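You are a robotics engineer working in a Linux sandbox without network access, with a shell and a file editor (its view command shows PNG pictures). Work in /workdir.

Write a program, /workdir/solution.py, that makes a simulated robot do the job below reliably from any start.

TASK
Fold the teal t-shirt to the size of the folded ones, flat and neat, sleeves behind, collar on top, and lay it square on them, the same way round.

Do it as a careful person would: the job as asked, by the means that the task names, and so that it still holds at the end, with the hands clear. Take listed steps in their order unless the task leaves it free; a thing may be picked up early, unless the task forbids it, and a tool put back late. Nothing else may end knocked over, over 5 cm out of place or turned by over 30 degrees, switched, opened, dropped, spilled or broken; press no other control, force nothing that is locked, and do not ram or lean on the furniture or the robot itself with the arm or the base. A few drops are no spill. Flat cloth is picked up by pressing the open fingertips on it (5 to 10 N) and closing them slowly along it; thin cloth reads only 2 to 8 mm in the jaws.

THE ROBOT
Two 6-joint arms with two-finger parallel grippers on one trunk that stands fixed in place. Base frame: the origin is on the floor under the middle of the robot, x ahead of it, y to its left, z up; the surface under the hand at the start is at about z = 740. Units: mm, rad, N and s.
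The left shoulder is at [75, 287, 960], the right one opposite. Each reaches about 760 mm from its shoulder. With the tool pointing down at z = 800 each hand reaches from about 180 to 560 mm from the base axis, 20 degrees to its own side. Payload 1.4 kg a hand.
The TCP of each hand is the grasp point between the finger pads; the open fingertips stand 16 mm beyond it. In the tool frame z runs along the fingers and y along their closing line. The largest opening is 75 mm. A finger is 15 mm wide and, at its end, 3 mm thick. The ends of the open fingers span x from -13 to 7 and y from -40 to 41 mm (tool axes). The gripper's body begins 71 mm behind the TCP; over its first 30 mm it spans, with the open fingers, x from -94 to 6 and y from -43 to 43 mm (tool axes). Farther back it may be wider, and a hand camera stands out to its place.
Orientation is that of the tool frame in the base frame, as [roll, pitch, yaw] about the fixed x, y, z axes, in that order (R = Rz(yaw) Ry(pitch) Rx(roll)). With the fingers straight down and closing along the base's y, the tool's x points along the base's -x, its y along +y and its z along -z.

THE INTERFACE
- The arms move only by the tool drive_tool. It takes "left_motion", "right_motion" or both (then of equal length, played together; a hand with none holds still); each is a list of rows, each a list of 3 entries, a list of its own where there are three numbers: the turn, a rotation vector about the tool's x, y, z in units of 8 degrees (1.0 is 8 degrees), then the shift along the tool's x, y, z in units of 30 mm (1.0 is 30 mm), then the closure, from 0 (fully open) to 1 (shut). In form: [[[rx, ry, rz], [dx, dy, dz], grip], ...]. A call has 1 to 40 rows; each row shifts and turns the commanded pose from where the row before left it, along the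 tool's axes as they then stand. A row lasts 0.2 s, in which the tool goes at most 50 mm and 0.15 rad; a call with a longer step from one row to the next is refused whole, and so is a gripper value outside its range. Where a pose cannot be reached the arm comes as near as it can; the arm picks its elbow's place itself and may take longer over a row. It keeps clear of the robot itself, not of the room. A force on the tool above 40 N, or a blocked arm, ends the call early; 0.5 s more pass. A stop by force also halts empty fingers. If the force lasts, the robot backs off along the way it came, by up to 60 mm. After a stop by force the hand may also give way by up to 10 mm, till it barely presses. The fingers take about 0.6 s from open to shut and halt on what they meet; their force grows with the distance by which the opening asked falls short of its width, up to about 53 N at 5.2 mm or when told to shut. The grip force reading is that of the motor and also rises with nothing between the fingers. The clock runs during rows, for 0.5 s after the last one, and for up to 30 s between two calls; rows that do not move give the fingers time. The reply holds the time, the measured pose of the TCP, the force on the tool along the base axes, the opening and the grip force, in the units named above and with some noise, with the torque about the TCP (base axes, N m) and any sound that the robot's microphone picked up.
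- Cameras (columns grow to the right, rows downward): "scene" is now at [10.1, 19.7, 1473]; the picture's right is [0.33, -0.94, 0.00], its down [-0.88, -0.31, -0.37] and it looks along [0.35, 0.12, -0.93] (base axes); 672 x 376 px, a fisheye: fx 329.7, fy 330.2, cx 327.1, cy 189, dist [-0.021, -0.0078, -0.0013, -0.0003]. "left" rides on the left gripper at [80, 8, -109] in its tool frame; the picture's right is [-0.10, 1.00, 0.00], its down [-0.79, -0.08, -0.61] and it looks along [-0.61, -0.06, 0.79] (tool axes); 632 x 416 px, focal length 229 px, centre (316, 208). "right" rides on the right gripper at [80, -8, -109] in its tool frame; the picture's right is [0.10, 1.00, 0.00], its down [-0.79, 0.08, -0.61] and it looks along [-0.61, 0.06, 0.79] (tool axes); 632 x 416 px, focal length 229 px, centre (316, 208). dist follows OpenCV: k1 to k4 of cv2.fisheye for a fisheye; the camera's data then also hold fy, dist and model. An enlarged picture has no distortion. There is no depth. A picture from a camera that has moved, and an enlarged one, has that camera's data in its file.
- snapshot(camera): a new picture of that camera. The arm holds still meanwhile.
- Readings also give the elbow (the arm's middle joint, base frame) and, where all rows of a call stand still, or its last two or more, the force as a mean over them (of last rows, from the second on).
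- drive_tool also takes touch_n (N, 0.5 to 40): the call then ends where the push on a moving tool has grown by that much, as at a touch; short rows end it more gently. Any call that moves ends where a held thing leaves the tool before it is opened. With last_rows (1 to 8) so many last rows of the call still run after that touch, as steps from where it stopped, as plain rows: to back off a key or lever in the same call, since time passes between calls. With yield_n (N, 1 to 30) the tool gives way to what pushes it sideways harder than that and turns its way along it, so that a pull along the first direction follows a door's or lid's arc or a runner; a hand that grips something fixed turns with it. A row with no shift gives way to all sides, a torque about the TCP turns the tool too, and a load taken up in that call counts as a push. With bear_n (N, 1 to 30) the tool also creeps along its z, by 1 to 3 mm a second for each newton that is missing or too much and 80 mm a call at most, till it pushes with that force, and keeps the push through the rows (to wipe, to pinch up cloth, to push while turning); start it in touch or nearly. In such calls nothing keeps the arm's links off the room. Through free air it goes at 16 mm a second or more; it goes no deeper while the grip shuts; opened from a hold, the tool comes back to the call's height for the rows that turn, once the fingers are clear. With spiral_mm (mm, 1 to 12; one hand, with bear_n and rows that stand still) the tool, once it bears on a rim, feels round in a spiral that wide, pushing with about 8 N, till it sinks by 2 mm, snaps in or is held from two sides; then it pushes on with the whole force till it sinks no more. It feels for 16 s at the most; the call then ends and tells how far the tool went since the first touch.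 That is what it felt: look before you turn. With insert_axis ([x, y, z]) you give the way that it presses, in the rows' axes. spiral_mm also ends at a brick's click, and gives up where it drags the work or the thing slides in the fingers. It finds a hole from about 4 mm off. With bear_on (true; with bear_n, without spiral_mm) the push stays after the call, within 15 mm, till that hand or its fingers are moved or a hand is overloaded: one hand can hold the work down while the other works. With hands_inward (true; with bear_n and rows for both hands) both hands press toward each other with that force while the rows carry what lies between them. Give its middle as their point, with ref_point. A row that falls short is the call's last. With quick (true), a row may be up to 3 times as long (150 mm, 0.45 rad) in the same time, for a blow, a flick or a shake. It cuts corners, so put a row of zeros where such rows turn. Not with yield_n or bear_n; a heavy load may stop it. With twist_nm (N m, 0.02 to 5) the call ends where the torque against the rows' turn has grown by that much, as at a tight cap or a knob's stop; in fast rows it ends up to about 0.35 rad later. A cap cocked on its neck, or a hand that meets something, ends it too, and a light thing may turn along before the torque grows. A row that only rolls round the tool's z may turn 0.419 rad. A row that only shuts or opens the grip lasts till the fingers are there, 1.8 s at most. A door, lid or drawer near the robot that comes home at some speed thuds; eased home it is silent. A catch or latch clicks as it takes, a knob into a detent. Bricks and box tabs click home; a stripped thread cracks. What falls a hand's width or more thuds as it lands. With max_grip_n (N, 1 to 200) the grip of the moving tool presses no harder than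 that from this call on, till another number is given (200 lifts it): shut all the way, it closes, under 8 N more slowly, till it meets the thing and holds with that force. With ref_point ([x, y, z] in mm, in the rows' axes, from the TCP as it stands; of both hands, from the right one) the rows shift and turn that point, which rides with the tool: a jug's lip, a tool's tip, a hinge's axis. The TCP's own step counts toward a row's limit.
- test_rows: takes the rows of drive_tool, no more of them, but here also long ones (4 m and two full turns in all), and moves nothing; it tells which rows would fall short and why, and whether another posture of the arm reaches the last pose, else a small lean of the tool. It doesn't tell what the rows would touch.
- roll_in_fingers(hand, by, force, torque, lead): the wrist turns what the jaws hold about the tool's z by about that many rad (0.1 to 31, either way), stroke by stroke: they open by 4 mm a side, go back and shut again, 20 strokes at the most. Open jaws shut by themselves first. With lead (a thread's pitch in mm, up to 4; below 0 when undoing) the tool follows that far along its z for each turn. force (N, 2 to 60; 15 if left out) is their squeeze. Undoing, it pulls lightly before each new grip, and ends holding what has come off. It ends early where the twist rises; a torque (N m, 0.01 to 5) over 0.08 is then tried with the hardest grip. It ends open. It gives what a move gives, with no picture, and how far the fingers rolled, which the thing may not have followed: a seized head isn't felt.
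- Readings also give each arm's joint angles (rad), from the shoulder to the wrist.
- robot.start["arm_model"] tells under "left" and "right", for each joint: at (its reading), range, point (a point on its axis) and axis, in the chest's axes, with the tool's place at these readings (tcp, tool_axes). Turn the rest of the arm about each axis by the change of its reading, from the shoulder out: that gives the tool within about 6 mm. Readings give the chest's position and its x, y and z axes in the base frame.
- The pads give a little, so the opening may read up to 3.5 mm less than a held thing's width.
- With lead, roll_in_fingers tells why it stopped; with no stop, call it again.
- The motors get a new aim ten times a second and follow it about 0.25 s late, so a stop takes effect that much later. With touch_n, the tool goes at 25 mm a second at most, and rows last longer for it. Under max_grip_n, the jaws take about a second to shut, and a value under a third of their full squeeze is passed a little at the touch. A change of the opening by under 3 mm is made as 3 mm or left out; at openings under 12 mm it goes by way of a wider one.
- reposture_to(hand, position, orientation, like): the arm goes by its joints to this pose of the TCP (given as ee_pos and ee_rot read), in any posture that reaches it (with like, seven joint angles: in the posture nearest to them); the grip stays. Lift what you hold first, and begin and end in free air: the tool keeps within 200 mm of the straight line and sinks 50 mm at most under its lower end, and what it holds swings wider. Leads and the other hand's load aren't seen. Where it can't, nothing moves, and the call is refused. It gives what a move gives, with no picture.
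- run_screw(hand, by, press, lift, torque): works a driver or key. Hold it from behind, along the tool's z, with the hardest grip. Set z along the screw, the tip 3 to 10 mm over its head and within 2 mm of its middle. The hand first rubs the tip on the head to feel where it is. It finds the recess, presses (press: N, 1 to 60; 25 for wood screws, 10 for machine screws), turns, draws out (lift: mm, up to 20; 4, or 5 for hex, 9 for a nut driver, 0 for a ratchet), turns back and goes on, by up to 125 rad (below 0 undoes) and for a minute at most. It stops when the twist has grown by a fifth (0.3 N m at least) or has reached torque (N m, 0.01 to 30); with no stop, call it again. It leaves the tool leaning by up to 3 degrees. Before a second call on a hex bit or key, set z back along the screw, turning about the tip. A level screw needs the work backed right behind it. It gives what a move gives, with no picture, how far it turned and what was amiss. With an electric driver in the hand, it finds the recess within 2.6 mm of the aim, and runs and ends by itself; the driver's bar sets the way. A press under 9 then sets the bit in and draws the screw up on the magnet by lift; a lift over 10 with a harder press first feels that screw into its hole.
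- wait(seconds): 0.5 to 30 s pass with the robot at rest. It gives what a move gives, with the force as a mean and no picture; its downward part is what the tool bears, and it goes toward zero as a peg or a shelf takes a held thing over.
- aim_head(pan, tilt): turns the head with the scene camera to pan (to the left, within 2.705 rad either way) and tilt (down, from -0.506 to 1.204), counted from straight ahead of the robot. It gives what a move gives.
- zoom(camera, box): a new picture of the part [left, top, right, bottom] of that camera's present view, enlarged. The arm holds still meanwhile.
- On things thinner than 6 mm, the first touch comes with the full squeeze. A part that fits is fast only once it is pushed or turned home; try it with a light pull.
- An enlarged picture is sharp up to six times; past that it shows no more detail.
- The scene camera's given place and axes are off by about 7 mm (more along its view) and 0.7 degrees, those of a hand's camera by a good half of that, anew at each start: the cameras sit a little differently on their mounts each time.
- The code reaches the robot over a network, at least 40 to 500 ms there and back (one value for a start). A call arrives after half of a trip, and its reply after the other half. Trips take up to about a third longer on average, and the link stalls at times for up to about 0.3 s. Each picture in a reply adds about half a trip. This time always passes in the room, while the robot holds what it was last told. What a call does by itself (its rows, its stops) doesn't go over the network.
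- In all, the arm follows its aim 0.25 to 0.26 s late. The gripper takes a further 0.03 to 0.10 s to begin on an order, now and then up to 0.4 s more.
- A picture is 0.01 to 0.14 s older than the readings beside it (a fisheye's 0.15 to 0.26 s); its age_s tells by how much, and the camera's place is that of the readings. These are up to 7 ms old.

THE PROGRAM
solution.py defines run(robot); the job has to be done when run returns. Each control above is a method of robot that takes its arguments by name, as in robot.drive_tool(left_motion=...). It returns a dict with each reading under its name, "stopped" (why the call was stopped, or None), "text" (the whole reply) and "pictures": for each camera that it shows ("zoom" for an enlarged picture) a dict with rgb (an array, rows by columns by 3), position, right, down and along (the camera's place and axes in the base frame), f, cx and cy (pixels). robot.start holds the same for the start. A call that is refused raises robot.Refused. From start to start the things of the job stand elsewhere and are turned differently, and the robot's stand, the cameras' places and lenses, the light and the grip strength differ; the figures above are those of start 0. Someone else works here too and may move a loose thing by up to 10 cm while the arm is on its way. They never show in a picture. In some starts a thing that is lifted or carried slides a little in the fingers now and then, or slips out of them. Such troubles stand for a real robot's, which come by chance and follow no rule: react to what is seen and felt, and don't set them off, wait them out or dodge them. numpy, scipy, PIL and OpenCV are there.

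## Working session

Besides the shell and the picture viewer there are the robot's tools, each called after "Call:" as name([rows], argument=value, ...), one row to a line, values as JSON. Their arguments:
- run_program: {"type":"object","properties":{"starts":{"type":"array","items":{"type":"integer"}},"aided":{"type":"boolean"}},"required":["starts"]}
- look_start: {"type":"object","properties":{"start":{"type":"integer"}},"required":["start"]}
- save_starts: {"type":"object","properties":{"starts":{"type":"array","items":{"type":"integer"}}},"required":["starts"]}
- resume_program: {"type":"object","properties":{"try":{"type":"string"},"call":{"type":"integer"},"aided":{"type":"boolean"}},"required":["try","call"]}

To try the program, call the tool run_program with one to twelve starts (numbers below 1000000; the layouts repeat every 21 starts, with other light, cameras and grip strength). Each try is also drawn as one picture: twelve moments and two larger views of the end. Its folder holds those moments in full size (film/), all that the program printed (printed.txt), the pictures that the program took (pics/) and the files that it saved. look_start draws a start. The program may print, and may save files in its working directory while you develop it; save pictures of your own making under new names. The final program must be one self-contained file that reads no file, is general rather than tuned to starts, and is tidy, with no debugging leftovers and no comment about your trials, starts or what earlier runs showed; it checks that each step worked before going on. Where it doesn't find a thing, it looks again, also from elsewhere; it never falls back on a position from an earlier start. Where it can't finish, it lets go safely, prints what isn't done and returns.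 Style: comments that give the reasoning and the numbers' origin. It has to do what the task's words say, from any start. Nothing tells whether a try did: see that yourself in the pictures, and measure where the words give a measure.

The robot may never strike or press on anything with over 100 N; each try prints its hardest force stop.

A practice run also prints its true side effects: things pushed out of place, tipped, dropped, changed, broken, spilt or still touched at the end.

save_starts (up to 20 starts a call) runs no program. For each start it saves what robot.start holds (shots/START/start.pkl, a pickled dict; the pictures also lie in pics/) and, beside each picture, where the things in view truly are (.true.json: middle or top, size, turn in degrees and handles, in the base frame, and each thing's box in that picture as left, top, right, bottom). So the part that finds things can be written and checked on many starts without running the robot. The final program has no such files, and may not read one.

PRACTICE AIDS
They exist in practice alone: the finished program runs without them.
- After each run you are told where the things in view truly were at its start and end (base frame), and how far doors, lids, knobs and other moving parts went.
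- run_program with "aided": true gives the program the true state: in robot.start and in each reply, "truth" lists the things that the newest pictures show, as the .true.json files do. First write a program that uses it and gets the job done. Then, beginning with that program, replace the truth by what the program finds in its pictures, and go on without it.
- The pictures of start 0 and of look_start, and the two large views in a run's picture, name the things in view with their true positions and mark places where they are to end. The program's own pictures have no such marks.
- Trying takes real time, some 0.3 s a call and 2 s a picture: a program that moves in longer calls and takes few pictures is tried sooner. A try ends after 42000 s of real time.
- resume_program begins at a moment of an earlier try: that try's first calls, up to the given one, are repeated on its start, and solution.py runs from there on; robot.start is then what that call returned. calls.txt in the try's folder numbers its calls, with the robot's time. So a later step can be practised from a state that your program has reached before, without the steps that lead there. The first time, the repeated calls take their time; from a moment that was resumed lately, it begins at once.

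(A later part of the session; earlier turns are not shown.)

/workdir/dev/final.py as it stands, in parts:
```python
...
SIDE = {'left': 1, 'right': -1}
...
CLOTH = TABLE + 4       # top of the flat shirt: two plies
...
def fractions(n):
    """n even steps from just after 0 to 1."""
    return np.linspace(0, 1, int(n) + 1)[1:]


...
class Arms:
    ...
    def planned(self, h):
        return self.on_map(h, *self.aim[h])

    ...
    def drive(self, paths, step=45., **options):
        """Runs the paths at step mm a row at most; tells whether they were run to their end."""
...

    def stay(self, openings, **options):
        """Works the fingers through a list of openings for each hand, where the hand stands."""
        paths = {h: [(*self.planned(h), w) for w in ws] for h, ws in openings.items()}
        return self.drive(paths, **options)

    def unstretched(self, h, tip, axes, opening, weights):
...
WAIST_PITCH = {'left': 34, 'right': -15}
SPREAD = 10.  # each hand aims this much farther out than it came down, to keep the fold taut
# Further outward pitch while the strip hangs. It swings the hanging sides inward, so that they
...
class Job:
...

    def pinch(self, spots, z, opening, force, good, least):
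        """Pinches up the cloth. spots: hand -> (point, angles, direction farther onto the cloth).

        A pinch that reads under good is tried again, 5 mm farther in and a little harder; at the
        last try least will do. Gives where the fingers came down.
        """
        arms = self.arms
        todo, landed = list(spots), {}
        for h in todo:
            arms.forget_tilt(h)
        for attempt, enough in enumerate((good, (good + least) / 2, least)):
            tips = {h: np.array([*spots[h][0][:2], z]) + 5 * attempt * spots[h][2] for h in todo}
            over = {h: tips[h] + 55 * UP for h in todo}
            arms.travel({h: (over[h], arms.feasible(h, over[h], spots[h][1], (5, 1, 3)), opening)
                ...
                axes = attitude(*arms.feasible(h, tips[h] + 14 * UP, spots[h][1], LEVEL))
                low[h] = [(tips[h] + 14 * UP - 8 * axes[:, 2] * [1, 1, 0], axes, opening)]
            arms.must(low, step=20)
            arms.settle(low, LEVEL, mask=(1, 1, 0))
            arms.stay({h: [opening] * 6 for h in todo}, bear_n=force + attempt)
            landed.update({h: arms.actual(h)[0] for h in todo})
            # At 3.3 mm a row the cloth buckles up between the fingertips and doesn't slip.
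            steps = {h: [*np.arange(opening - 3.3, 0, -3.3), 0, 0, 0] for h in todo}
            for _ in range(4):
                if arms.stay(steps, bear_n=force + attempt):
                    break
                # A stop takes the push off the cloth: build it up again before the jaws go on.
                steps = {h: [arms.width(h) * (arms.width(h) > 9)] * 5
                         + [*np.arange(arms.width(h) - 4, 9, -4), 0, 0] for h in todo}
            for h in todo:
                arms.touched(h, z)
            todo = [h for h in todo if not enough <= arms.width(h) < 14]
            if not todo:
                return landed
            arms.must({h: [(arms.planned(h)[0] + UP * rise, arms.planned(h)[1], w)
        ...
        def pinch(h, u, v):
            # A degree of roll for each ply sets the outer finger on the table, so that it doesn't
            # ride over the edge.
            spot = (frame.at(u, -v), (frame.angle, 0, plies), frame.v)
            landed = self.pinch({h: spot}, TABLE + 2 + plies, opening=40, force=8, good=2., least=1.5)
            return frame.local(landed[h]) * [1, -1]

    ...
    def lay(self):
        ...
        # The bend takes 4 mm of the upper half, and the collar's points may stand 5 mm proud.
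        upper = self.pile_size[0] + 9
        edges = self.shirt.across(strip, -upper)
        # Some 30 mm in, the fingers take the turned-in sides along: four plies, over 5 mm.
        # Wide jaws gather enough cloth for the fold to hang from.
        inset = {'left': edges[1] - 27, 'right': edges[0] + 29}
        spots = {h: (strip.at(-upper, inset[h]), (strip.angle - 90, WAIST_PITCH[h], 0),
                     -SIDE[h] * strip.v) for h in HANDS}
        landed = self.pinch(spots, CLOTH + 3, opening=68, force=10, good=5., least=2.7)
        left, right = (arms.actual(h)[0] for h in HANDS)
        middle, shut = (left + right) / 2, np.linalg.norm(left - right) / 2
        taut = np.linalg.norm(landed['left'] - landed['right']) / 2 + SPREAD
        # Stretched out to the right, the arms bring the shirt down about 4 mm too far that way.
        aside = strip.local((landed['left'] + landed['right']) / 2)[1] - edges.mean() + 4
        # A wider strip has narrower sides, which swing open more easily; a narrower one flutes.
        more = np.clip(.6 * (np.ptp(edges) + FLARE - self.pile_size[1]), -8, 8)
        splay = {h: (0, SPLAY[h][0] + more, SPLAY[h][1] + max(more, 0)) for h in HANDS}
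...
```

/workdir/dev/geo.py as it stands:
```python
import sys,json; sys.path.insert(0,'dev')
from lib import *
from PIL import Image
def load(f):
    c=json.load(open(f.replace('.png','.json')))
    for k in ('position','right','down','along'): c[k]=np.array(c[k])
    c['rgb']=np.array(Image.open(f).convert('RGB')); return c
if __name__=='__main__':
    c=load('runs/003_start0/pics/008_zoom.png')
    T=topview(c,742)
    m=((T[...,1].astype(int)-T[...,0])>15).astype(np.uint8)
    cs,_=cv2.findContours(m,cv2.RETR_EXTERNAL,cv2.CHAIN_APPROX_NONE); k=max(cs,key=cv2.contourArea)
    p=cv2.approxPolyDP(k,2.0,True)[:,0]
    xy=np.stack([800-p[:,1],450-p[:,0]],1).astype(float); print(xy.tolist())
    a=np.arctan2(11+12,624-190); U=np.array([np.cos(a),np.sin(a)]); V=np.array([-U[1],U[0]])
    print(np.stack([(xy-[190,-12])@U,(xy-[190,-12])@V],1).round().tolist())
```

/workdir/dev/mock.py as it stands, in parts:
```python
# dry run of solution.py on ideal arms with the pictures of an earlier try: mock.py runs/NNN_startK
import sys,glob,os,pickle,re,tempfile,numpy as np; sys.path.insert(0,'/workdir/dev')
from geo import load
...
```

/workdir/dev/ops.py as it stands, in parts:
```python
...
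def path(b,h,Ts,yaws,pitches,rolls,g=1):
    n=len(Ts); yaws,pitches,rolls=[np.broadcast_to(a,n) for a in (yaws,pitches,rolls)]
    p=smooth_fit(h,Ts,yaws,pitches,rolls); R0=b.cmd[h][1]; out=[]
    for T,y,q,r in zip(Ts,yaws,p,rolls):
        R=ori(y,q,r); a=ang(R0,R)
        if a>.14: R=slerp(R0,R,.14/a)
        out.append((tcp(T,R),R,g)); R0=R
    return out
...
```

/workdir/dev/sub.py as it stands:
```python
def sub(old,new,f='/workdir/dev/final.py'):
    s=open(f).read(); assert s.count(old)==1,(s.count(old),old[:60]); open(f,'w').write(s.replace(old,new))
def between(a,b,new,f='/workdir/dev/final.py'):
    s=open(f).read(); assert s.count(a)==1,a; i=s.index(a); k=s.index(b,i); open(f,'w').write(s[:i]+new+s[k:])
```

View /workdir/pics/sheet_a.png

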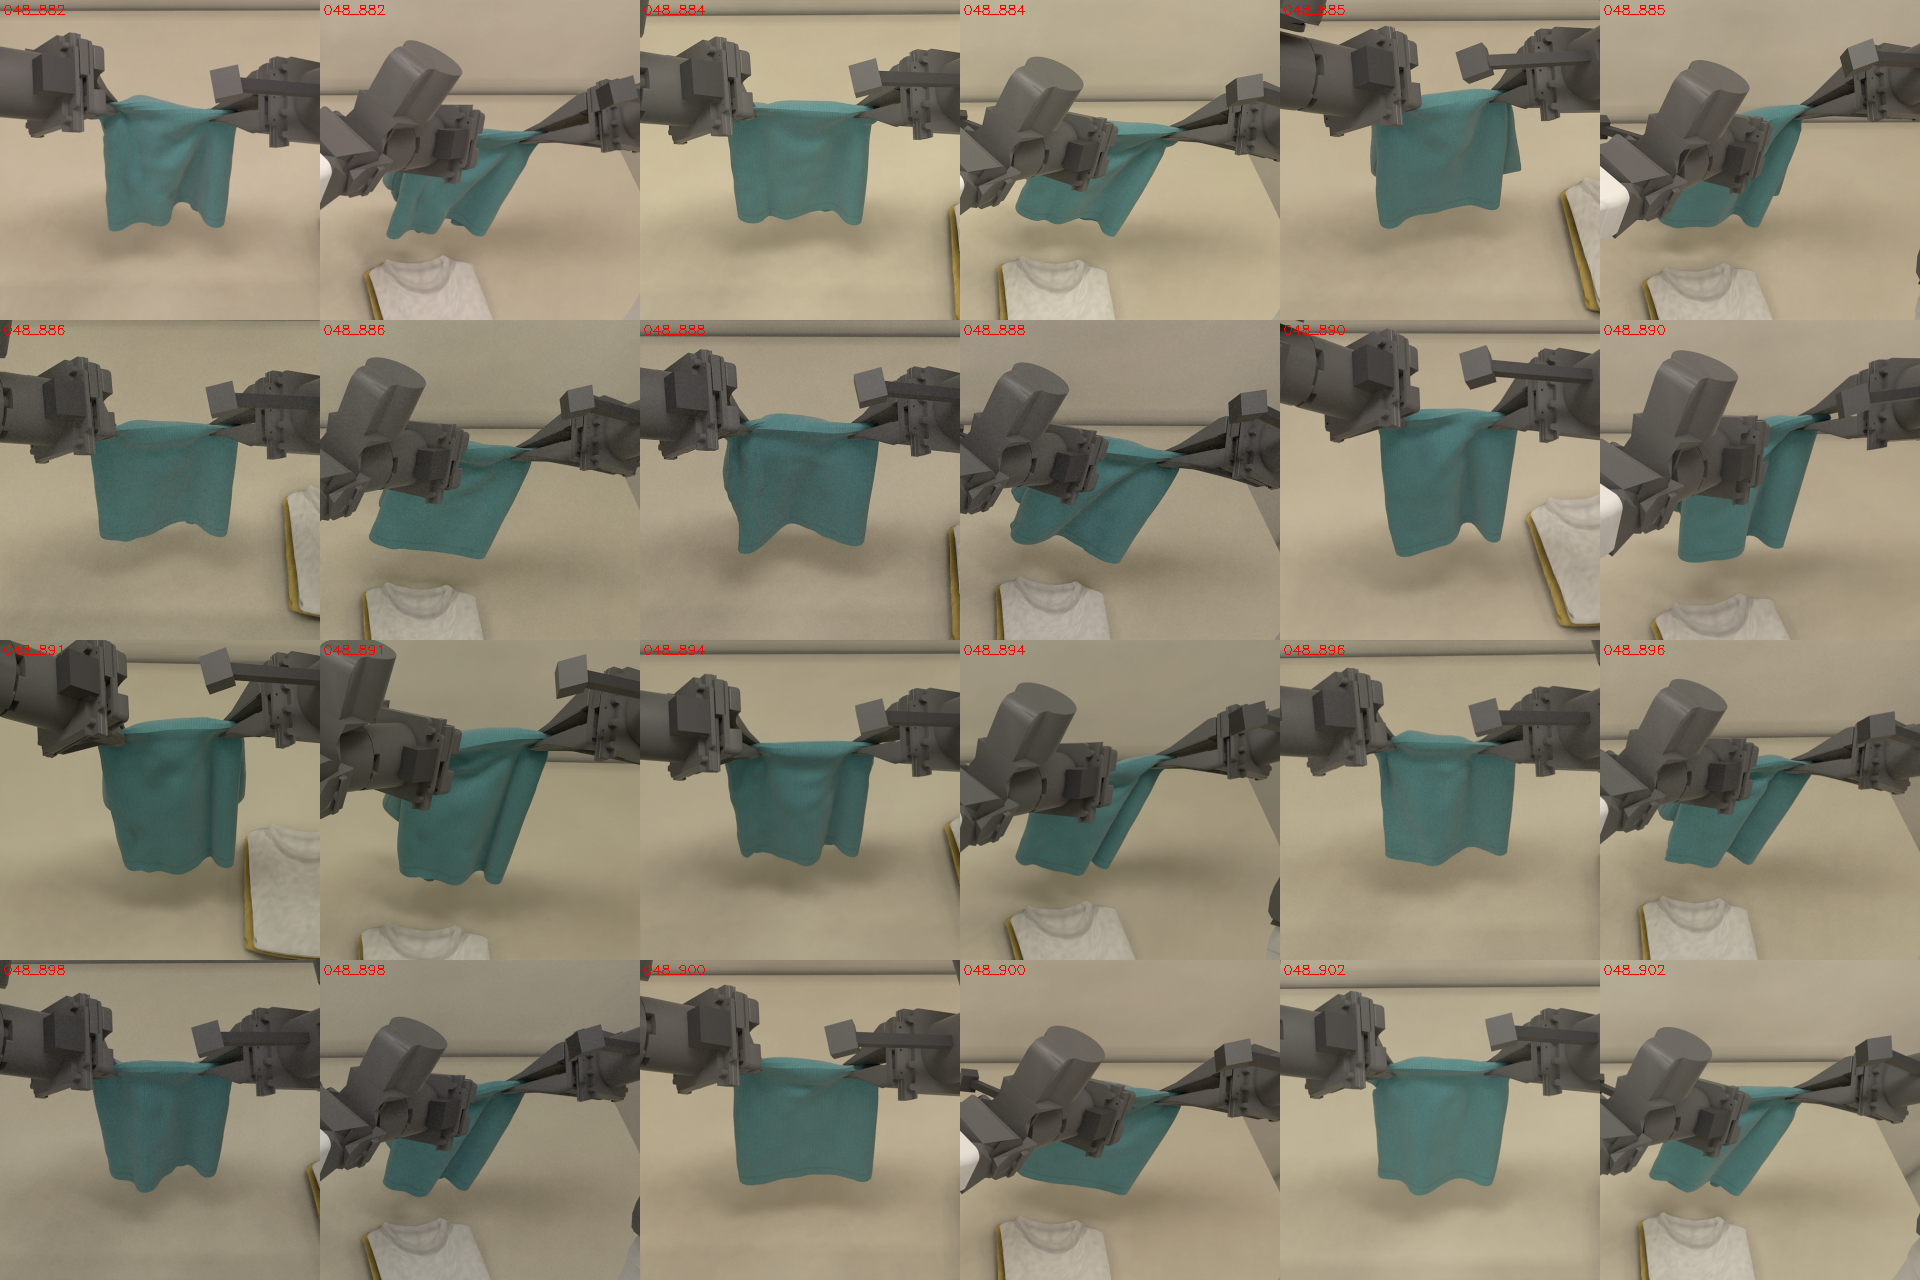

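View /workdir/pics/sheet.png

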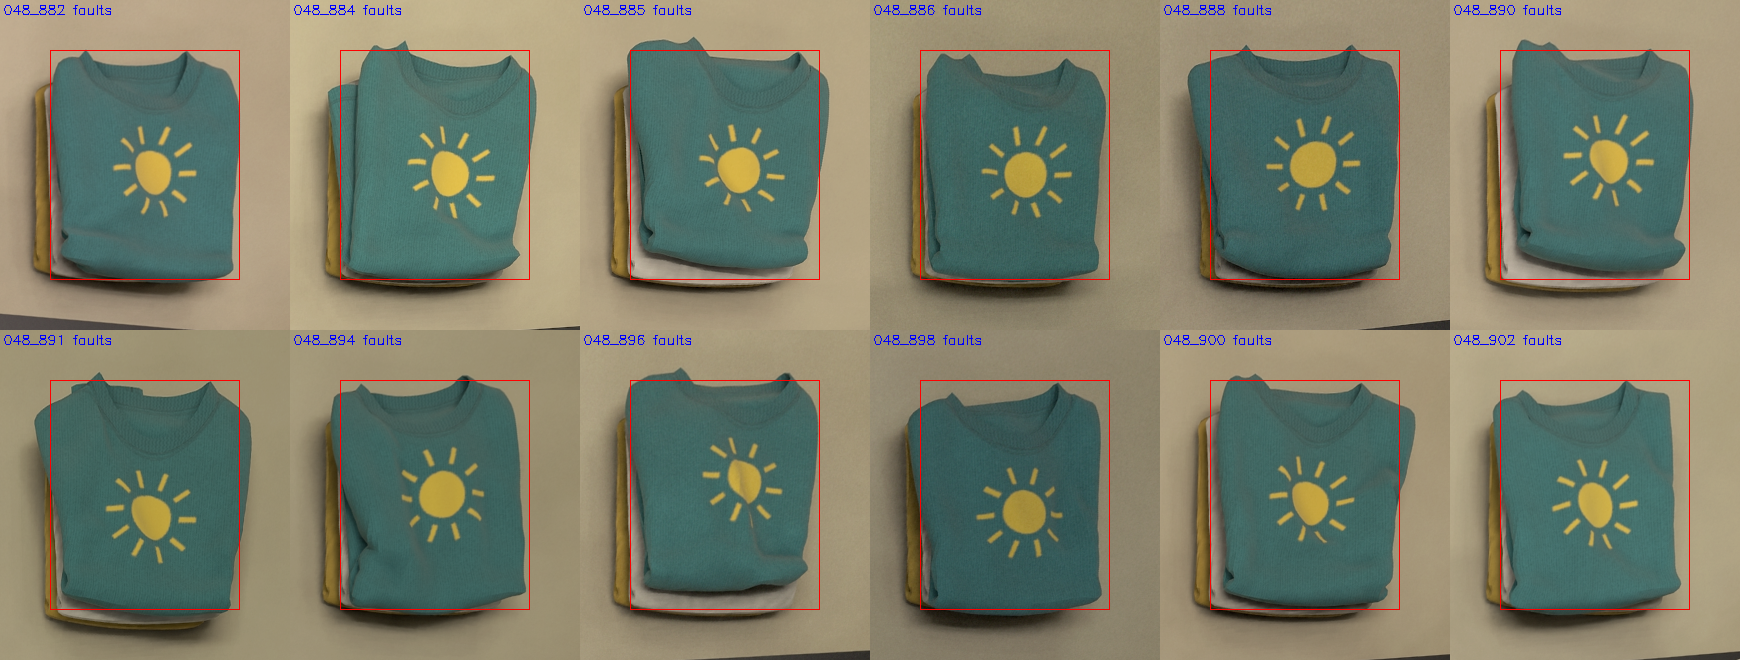

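```bash
cd /workdir && python3 dev/over.py 048 6 1.0 align 797
```

```text
(660, 1740, 3)
```

View /workdir/pics/sheet.png

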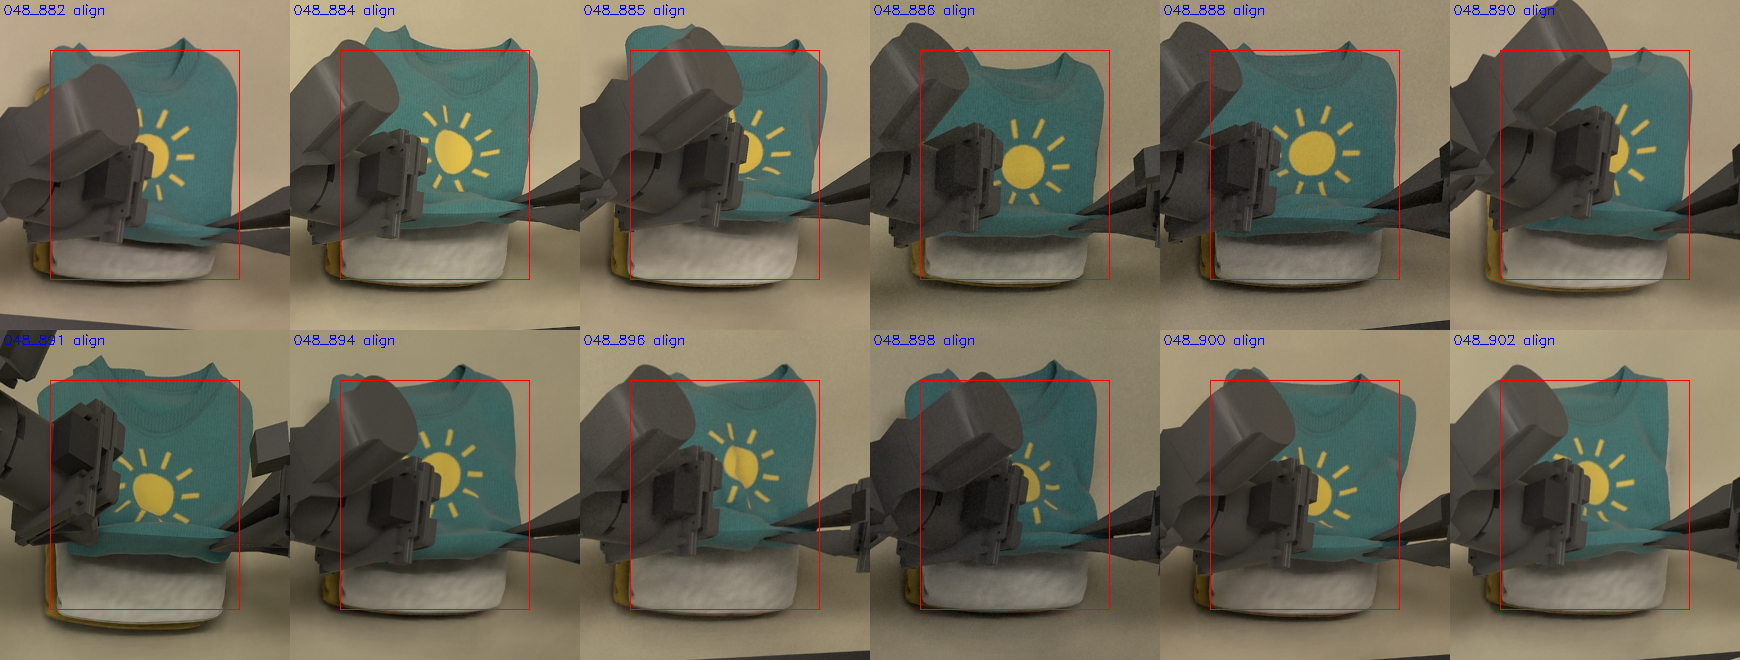

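```bash
cd /workdir && for s in 885 886 894; do echo == $s; awk '/PIC see_strip/{n++} n>=2' runs/048_start$s/log.txt | grep -v '^ *!' | sed -n 1,36p | cut -c1-175; done
```

```text
== 885
PIC see_strip
  strip [639.6  14.6   0. ] 5.6 v [-78.  84.] [-81.  80.] [-82.  81.] [-83.  85.] [-83.  86.] sun [[-135.3   -7.4]]
[65 t=154] travel | l 396,44,801 a-84,34,0 e1,-1,-1 F0,0,1 w68.5 | r 401,-63,805 a-84,-14,-1 e-5,-2,3 F-0,0,1 w67.5
   reg [-14.9  15.5  -1.7] [3.2 2.4 1.5]
   reg [-17.5  -2.7   1.9] [-0.5  0.5  2. ]
[68 t=156] pinch | l 390,50,759 a-84,33,-1 e-4,1,-2 F-0,-1,1 w68.5 | r 404,-65,763 a-84,-14,-0 e-2,-1,2 F-1,1,2 w67.5
[69 t=157] settle | l 397,48,760 a-84,34,0 e-2,-1,-1 F0,-1,1 w68.5
[70 t=158] settle | l 397,47,760 a-85,35,1 e1,-3,-1 F-1,1,2 w68.5
[71 t=160] pinch* | l 398,36,753 a-85,36,1 e-0,-1,10 F-2,4,10 w68.5 | r 405,-55,751 a-84,-16,-0 e-1,3,8 F-3,-3,12 w67.5
[72 t=168] pinch* | l 406,19,756 a-86,39,2 e0,0,0 F-0,2,5 w11.2 | r 407,-45,754 a-84,-19,0 e0,0,0 F0,0,5 w11.0
[73 t=170] pinch* | l 409,12,754 a-86,39,2 e2,2,8 F-3,6,11 w6.2 | r 408,-40,752 a-83,-20,0 e1,2,8 F-1,-5,12 w5.8
[73 t=170] PINCH | l 409,12,747 a-86,39,2 e2,2,8 F-3,6,11 w6.2
[73 t=170] PINCH | r 408,-40,747 a-83,-20,0 e1,2,8 F-1,-5,12 w5.8
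[74 t=172] lay | l 402,31,790 a-84,35,5 e-1,2,0 F2,-2,-2 w6.2 | r 411,-58,787 a-84,-15,5 e-1,-0,-3 F3,1,-1 w5.8
[75 t=174] lay | l 403,44,914 a-84,44,17 e-0,3,-1 F2,-1,-1 w6.1 | r 415,-68,914 a-85,-20,17 e1,1,-5 F1,1,-1 w5.8
[76 t=176] lay | l 401,39,1033 a-84,45,29 e-2,-1,-1 F0,-0,-1 w6.1 | r 413,-67,1034 a-85,-21,29 e-0,2,-4 F0,0,-2 w5.8
PIC on_hold
[78 t=178] lay | l 430,-23,1033 a-85,45,30 e-3,-0,-1 F-2,3,-2 w6.1 | r 444,-135,1037 a-85,-20,30 e0,0,-1 F-2,-0,-3 w5.8
[79 t=181] lay | l 467,-98,1036 a-85,45,30 e-2,1,1 F-3,3,-3 w6.1 | r 478,-211,1034 a-85,-20,30 e-1,-1,-0 F-3,0,-2 w5.8
[80 t=183] lay | l 495,-164,1033 a-84,46,32 e-3,1,1 F-1,0,1 w6.1 | r 508,-276,1033 a-85,-20,30 e-1,-2,-0 F-4,1,-3 w5.8
[81 t=185] lay | l 530,-239,1025 a-87,47,61 e-3,1,-8 F-4,5,-0 w5.4 | r 542,-350,1035 a-85,-20,30 e-1,-1,1 F-5,2,-2 w5.8
[82 t=186] settle | l 533,-239,1032 a-86,47,63 e-2,2,-10 F-4,5,-1 w5.4 | r 543,-350,1034 a-84,-21,30 e-2,-0,2 F-4,3,-2 w5.8
PIC on_hold
[84 t=188] lay | l 533,-239,1022 a-86,47,62 e1,2,-3 F-1,2,-1 w5.4 | r 538,-348,1013 a-84,-22,28 e-5,2,-1 F5,-3,2 w5.8
[85 t=189] lay | l 529,-238,1000 a-85,47,57 e2,3,1 F-4,5,-1 w5.4 | r 537,-349,997 a-84,-22,29 e-5,3,-0 F5,-2,1 w5.8
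[86 t=190] lay | l 527,-238,979 a-85,47,54 e1,4,0 F0,0,2 w5.3 | r 536,-349,978 a-84,-21,29 e-5,3,-1 F4,-2,1 w5.8
[87 t=191] lay | l 525,-240,965 a-85,47,51 e3,3,3 F-4,6,-2 w5.3 | r 533,-351,962 a-84,-21,29 e-3,2,-1 F4,-2,0 w5.8
[88 t=192] lay | l 514,-241,946 a-85,46,47 e5,2,-1 F4,-4,-1 w5.3 | r 520,-351,950 a-85,-21,29 e-3,2,-1 F4,-2,-0 w5.8
[89 t=194] lay | l 497,-243,936 a-85,45,42 e5,2,-2 F2,-3,-1 w5.3 | r 505,-354,936 a-85,-21,28 e-3,1,-2 F3,-2,-1 w5.8
[90 t=195] lay | l 480,-245,925 a-84,45,36 e5,2,-1 F1,-3,-0 w5.3 | r 490,-355,926 a-85,-21,27 e0,2,0 F4,-2,-0 w5.8
[91 t=196] lay | l 461,-246,912 a-84,45,30 e4,2,-1 F0,-0,-2 w5.1 | r 472,-357,912 a-85,-21,24 e2,2,1 F4,-2,-0 w5.8
[92 t=197] lay | l 444,-249,897 a-84,46,24 e6,2,-2 F4,-6,1 w5.1 | r 452,-361,899 a-85,-22,22 e1,0,2 F3,-1,-1 w5.8
[93 t=199] lay | l 402,-250,869 a-84,49,18 e3,5,-5 F4,-6,-0 w5.1 | r 414,-363,873 a-84,-24,17 e1,1,3 F-3,3,0 w5.8
[94 t=201] lay | l 367,-256,846 a-84,54,13 e4,4,-5 F3,-6,-1 w5.1 | r 378,-368,847 a-84,-26,12 e3,0,5 F1,1,0 w5.8
[95 t=203] lay | l 324,-260,823 a-85,55,11 e1,4,-4 F2,-4,-1 w5.1 | r 335,-371,820 a-85,-27,10 e0,1,2 F3,-1,-1 w5.8
PIC align
== 886
PIC see_strip
  strip [628.8  11.3   0. ] 3.7 v [-86.  89.] [-84.  83.] [-82.  83.] [-80.  98.] [-77.  77.] sun [[-126.7  -13.9]]
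[67 t=148] travel | l 390,53,804 a-86,33,-0 e-4,1,2 F-0,0,1 w68.0 | r 399,-59,805 a-86,-15,-1 e-2,-2,3 F-0,-0,0 w67.7
   reg [-12.3  -1.3  10.7] [ 0.3 -3.6 -1.7]
   reg [-6.7  2.9  1.4] [-1.5 -2.6  1.3]
[70 t=150] pinch | l 391,57,762 a-86,33,0 e-3,0,1 F-2,1,2 w68.0 | r 401,-61,763 a-86,-14,-0 e-1,-3,2 F0,-0,1 w67.7
[71 t=151] settle | l 393,57,762 a-86,34,-0 e-4,1,1 F-2,1,1 w68.0 | r 401,-59,763 a-86,-15,0 e-1,-3,2 F-0,-0,1 w67.7
[72 t=153] pinch* | l 398,43,753 a-86,36,0 e1,-2,10 F-2,2,9 w68.0 | r 401,-46,746 a-86,-17,0 e1,3,8 F-2,-2,9 w67.7
[73 t=158] pinch* | l 401,29,752 a-87,38,1 e5,-10,15 F-2,3,13 w7.2 | r 405,-36,746 a-86,-20,1 e5,13,11 F1,-2,12 w6.8
[73 t=158] PINCH | l 401,29,747 a-87,38,1 e5,-10,15 F-2,3,13 w7.2
[73 t=158] PINCH | r 405,-36,747 a-86,-20,1 e5,13,11 F1,-2,12 w6.8
[74 t=160] lay | l 394,44,784 a-86,36,5 e-4,-3,3 F2,-2,-2 w7.2 | r 404,-53,783 a-87,-16,5 e-0,2,-2 F2,2,-1 w6.8
[75 t=162] lay | l 396,54,908 a-86,50,16 e-6,1,1 F2,-3,-1 w6.8 | r 407,-59,909 a-87,-27,17 e-0,-0,-3 F2,2,-0 w6.8
[76 t=164] lay | l 399,50,1028 a-86,52,29 e-4,-2,4 F0,-0,-2 w6.8 | r 410,-55,1027 a-87,-28,30 e3,2,-1 F0,-0,-3 w6.8
PIC on_hold
[78 t=166] lay | l 427,-11,1023 a-88,51,29 e-8,1,2 F-3,2,-2 w6.8 | r 437,-123,1026 a-89,-27,30 e1,0,-0 F-2,1,-2 w6.8
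[79 t=168] lay | l 470,-88,1028 a-90,52,30 e-6,1,6 F-3,2,-2 w6.8 | r 475,-198,1023 a-90,-27,30 e2,-0,-1 F-4,1,-2 w6.8
[80 t=170] lay | l 506,-153,1027 a-91,52,30 e-3,-0,8 F-5,4,-3 w6.8 | r 504,-264,1024 a-91,-27,30 e1,-2,-2 F-4,3,-2 w6.8
[81 t=173] lay | l 538,-227,1016 a-93,52,54 e-9,1,-0 F-4,4,-2 w6.8 | r 541,-337,1024 a-92,-27,30 e1,-1,-3 F-5,4,-2 w6.8
[82 t=174] settle | l 545,-228,1026 a-92,53,57 e-8,1,1 F-6,4,-1 w6.8
PIC on_hold
[84 t=175] lay | l 544,-227,1011 a-93,52,55 e-4,1,5 F0,-1,0 w6.8 | r 536,-336,1004 a-93,-27,28 e-2,0,-5 F5,-2,1 w6.8
[85 t=176] lay | l 542,-228,991 a-92,53,51 e-1,1,8 F-4,3,-0 w6.8 | r 536,-337,989 a-93,-27,28 e-2,0,-5 F3,-1,-0 w6.8
[86 t=178] lay | l 537,-226,966 a-93,51,47 e-4,2,4 F0,-2,1 w6.8 | r 534,-337,969 a-93,-27,28 e-2,0,-6 F4,-2,1 w6.8
[87 t=179] lay | l 538,-228,959 a-92,52,45 e0,1,9 F-5,4,-2 w6.8 | r 529,-336,955 a-93,-27,28 e-3,1,-5 F3,-2,0 w6.8
[88 t=180] lay | l 523,-227,936 a-92,52,40 e-0,0,4 F3,-4,1 w6.8 | r 518,-336,940 a-93,-27,28 e-2,1,-6 F3,-2,0 w6.8
[89 t=181] lay | l 510,-227,930 a-92,51,35 e2,-0,6 F-2,1,-2 w6.8 | r 502,-336,928 a-93,-27,28 e-2,0,-6 F4,-1,-0 w6.8
[90 t=182] lay | l 492,-226,914 a-93,51,29 e3,-1,5 F4,-4,0 w6.8 | r 487,-335,917 a-93,-27,27 e1,-0,-4 F3,-1,-0 w6.8
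[91 t=183] lay | l 468,-222,897 a-93,50,25 e-2,2,-0 F5,-5,-1 w6.5 | r 467,-333,905 a-93,-28,24 e0,1,-2 F0,1,-1 w6.8
[92 t=184] lay | l 453,-222,890 a-93,51,23 e-1,3,-1 F4,-4,1 w6.5 | r 451,-332,892 a-93,-28,22 e3,2,-1 F3,-2,-2 w6.8
[93 t=186] lay | l 414,-220,869 a-93,53,17 e-1,4,-1 F3,-4,-0 w6.5 | r 413,-332,870 a-93,-28,17 e4,1,0 F2,-1,-1 w6.8
[94 t=188] lay | l 376,-218,846 a-93,54,12 e-1,4,-0 F3,-4,-2 w6.5 | r 372,-327,845 a-93,-28,11 e3,3,-1 F2,-0,-2 w6.8
[95 t=189] lay | l 334,-219,823 a-93,55,10 e-4,2,0 F3,-4,-1 w6.5 | r 333,-328,823 a-93,-28,10 e2,1,1 F2,-1,-1 w6.8
PIC align
  HELD [-0.2  5.6]
[97 t=191] align | l 326,-221,823 a-93,56,10 e-3,2,1 F4,-4,-2 w6.5 | r 324,-330,823 a-93,-28,10 e2,2,1 F2,0,-1 w6.8
== 894
PIC see_strip
  strip [620.9  16.5   0. ] 3.5 v [-87.  86.] [-88.  87.] [-88.  91.] [-87.  87.] [-87.  86.] sun [[-128.4  -10.2]]
[61 t=139] travel | l 383,70,800 a-86,34,0 e2,4,-2 F1,-0,1 w68.4 | r 385,-59,805 a-86,-14,-1 e-4,-1,3 F-1,-0,1 w67.6
   reg [-15.5   7.6   4.3] [ 0.3 -3.9  2.2]
   reg [-11.7 -10.5   2.2] [-0.5 -0.7  4.2]
[64 t=141] pinch | l 380,75,758 a-86,34,0 e-1,5,-3 F-2,0,1 w68.4 | r 387,-62,764 a-84,-17,0 e-2,-2,3 F-1,0,1 w67.6
[65 t=142] settle | l 385,69,760 a-87,34,0 e3,4,-1 F-2,2,2 w68.4 | r 391,-60,762 a-84,-18,-0 e-1,-2,1 F-2,-1,1 w67.6
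[66 t=143] settle | l 382,69,759 a-87,34,0 e4,3,-2 F-0,0,-0 w68.4
[67 t=145] pinch* | l 382,56,749 a-87,35,0 e5,3,6 F-1,2,9 w68.4 | r 390,-48,750 a-84,-20,0 e-1,3,9 F-1,-3,8 w67.6
[68 t=152] pinch* | l 387,42,749 a-87,38,1 e0,0,0 F0,2,5 w15.2 | r 393,-36,751 a-84,-24,0 e0,0,0 F1,-2,3 w14.4
[69 t=154] pinch* | l 390,34,748 a-87,39,2 e4,0,9 F-3,4,13 w6.4 | r 395,-27,750 a-83,-26,1 e1,4,9 F-1,-3,11 w6.8
[69 t=154] PINCH | l 390,34,747 a-87,39,2 e4,0,9 F-3,4,13 w6.4
[69 t=154] PINCH | r 395,-27,747 a-83,-26,1 e1,4,9 F-1,-3,11 w6.8
[70 t=156] lay | l 387,55,789 a-86,35,5 e-0,2,1 F2,-2,-2 w6.4 | r 390,-49,783 a-82,-16,0 e-5,-1,-4 F3,1,-2 w6.8
[71 t=158] lay | l 387,68,910 a-86,55,16 e-2,3,-1 F2,-2,-0 w6.4 | r 396,-59,912 a-87,-31,17 e-3,-0,-5 F2,2,-0 w6.8
[72 t=160] lay | l 389,65,1029 a-86,57,29 e-0,1,-1 F0,-0,-3 w6.4 | r 399,-55,1034 a-87,-33,30 e1,3,-0 F-0,-0,-2 w6.4
PIC on_hold
[74 t=163] lay | l 415,1,1030 a-87,56,29 e-5,2,-1 F-1,1,-1 w6.4 | r 428,-127,1030 a-86,-32,30 e-0,1,1 F-3,0,-2 w6.4
[75 t=165] lay | l 457,-80,1032 a-86,56,30 e-1,1,2 F-3,2,-2 w6.4 | r 468,-206,1028 a-86,-32,30 e2,-2,0 F-3,2,-1 w6.4
[76 t=167] lay | l 492,-156,1032 a-85,57,31 e0,2,4 F-4,4,-1 w6.4 | r 502,-284,1030 a-85,-31,30 e-0,-4,2 F-4,1,-1 w6.4
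[77 t=169] lay | l 525,-233,1021 a-85,57,53 e-2,3,-4 F0,0,1 w6.0 | r 540,-359,1029 a-84,-31,31 e-2,-1,2 F-4,3,-2 w6.4
[78 t=170] settle | l 528,-236,1028 a-84,59,55 e-1,3,-5 F-2,2,0 w6.0 | r 541,-360,1029 a-84,-33,32 e-2,-1,2 F-3,3,-2 w6.4
PIC on_hold
[80 t=172] lay | l 528,-233,1012 a-84,57,53 e1,4,-4 F-2,2,-0 w6.0 | r 539,-359,1015 a-84,-33,30 e-2,1,6 F-1,0,1 w6.4
[81 t=173] lay | l 525,-235,1001 a-84,58,50 e1,4,4 F-2,2,-0 w6.0 | r 535,-358,987 a-84,-33,28 e-4,3,0 F5,-3,0 w6.4
[82 t=174] lay | l 523,-235,976 a-84,57,45 e1,3,5 F-1,-0,1 w6.0 | r 535,-360,975 a-84,-33,29 e-4,2,1 F5,-2,0 w6.4
[83 t=175] lay | l 519,-236,957 a-84,57,42 e1,2,4 F-2,1,0 w6.0 | r 530,-362,958 a-84,-33,29 e-4,-0,1 F5,-2,0 w6.4
[84 t=176] lay | l 509,-238,946 a-84,57,38 e3,2,5 F0,-1,0 w6.0 | r 519,-361,947 a-84,-33,29 e-3,1,3 F4,-2,1 w6.4
[85 t=178] lay | l 492,-237,926 a-84,56,32 e3,3,-2 F3,-3,1 w6.0 | r 503,-365,931 a-84,-33,28 e-4,-0,2 F3,-3,-1 w6.4
[86 t=178] lay | l 474,-241,918 a-84,56,29 e3,2,-4 F4,-5,-1 w6.0 | r 490,-368,921 a-84,-33,27 e2,-2,3 F3,-3,-0 w6.4
[87 t=180] lay | l 454,-239,903 a-84,55,25 e1,6,-7 F4,-4,-1 w6.0 | r 469,-368,906 a-84,-33,24 e1,-0,3 F3,-2,-1 w6.4
[88 t=181] lay | l 436,-244,894 a-84,56,23 e1,5,-8 F4,-6,0 w6.0 | r 451,-371,895 a-84,-33,22 e2,-1,3 F3,-1,-1 w6.4
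[89 t=182] lay | l 400,-246,870 a-84,57,17 e2,7,-7 F4,-4,-1 w6.0 | r 413,-374,871 a-84,-33,17 e1,-0,4 F3,-1,-2 w6.4
[90 t=184] lay | l 360,-252,845 a-84,59,12 e2,6,-8 F3,-3,-1 w6.0 | r 374,-378,846 a-84,-33,12 e1,1,4 F2,-1,-0 w6.4
[91 t=185] lay | l 319,-257,823 a-85,60,10 e-1,5,-7 F2,-4,-1 w6.0 | r 336,-382,823 a-84,-33,10 e2,1,5 F2,-1,-2 w6.4
PIC align
```

```bash
cd /workdir && cat > /tmp/e.py <<'EOF'
import sys; sys.path.insert(0,'/workdir/dev')
from sub import *
sub('''    def stay(self, openings, **options):
        """Works the fingers through a list of openings for each hand, where the hand stands."""
        paths = {h: [(*self.planned(h), w) for w in ws] for h, ws in openings.items()}
        return self.drive(paths, **options)
''','''    def stay(self, openings, outward=None, **options):
        """Works the fingers through a list of openings for each hand, where the hand stands.

        Meanwhile each hand's aim may move toward its own side, by so many mm as outward tells.
        """
        paths = {}
        for h, widths in openings.items():
            tip, axes = self.planned(h)
            shift = np.array([0, SIDE[h] * outward[h] if outward else 0, 0])
            paths[h] = [(tip + shift * t, axes, w) for t, w in zip(fractions(len(widths)), widths)]
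        return self.drive(paths, **options)
''')
sub("def pinch(self, spots, z, opening, force, good, least):","def pinch(self, spots, z, opening, force, good, least, slip=None):")
sub('''        last try least will do. Gives where the fingers came down.
''','''        last try least will do. slip tells how far each hand would slide inward as it shuts. Gives
        where the fingers came down.
''')
sub('''                if arms.stay(steps, bear_n=force + attempt):
                    break
''','''                if arms.stay(steps, outward, bear_n=force + attempt):
                    break
                outward = slip and {h: slip[h] / 2 for h in todo}
''')
sub('''            for _ in range(4):
                if arms.stay(steps,''','''            outward = slip
            for _ in range(4):
                if arms.stay(steps,''')
sub("landed = self.pinch(spots, CLOTH + 3, opening=68, force=10, good=5., least=2.7)",
    "landed = self.pinch(spots, CLOTH + 3, opening=68, force=10, good=5., least=2.7, slip=WAIST_SLIP)")
sub('''SPREAD = 10.''','''# Under the push a leaning hand's soft wrist gives by 3 degrees, and the shutting fingers would slide
# inward by this much and squeeze the strip's waist.
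WAIST_SLIP = {'left': 15, 'right': 11}
SPREAD = 10.''')
EOF
python3 /tmp/e.py && (cat dev/final.py dev/hooks.py; echo "Job.return_pile = lambda self: True") > solution.py && python3 dev/mock.py runs/048_start886 2>&1 | tail -5
```

```text
Folded to [226. 179.] mm on a pile of [223. 183.] mm; near, right, far and left edge stand out by [ 4. -1. -0. -2.] mm.
Done.
calls 95 clock 153.8000000000001 /tmp/mock/900_start886/log.txt
```

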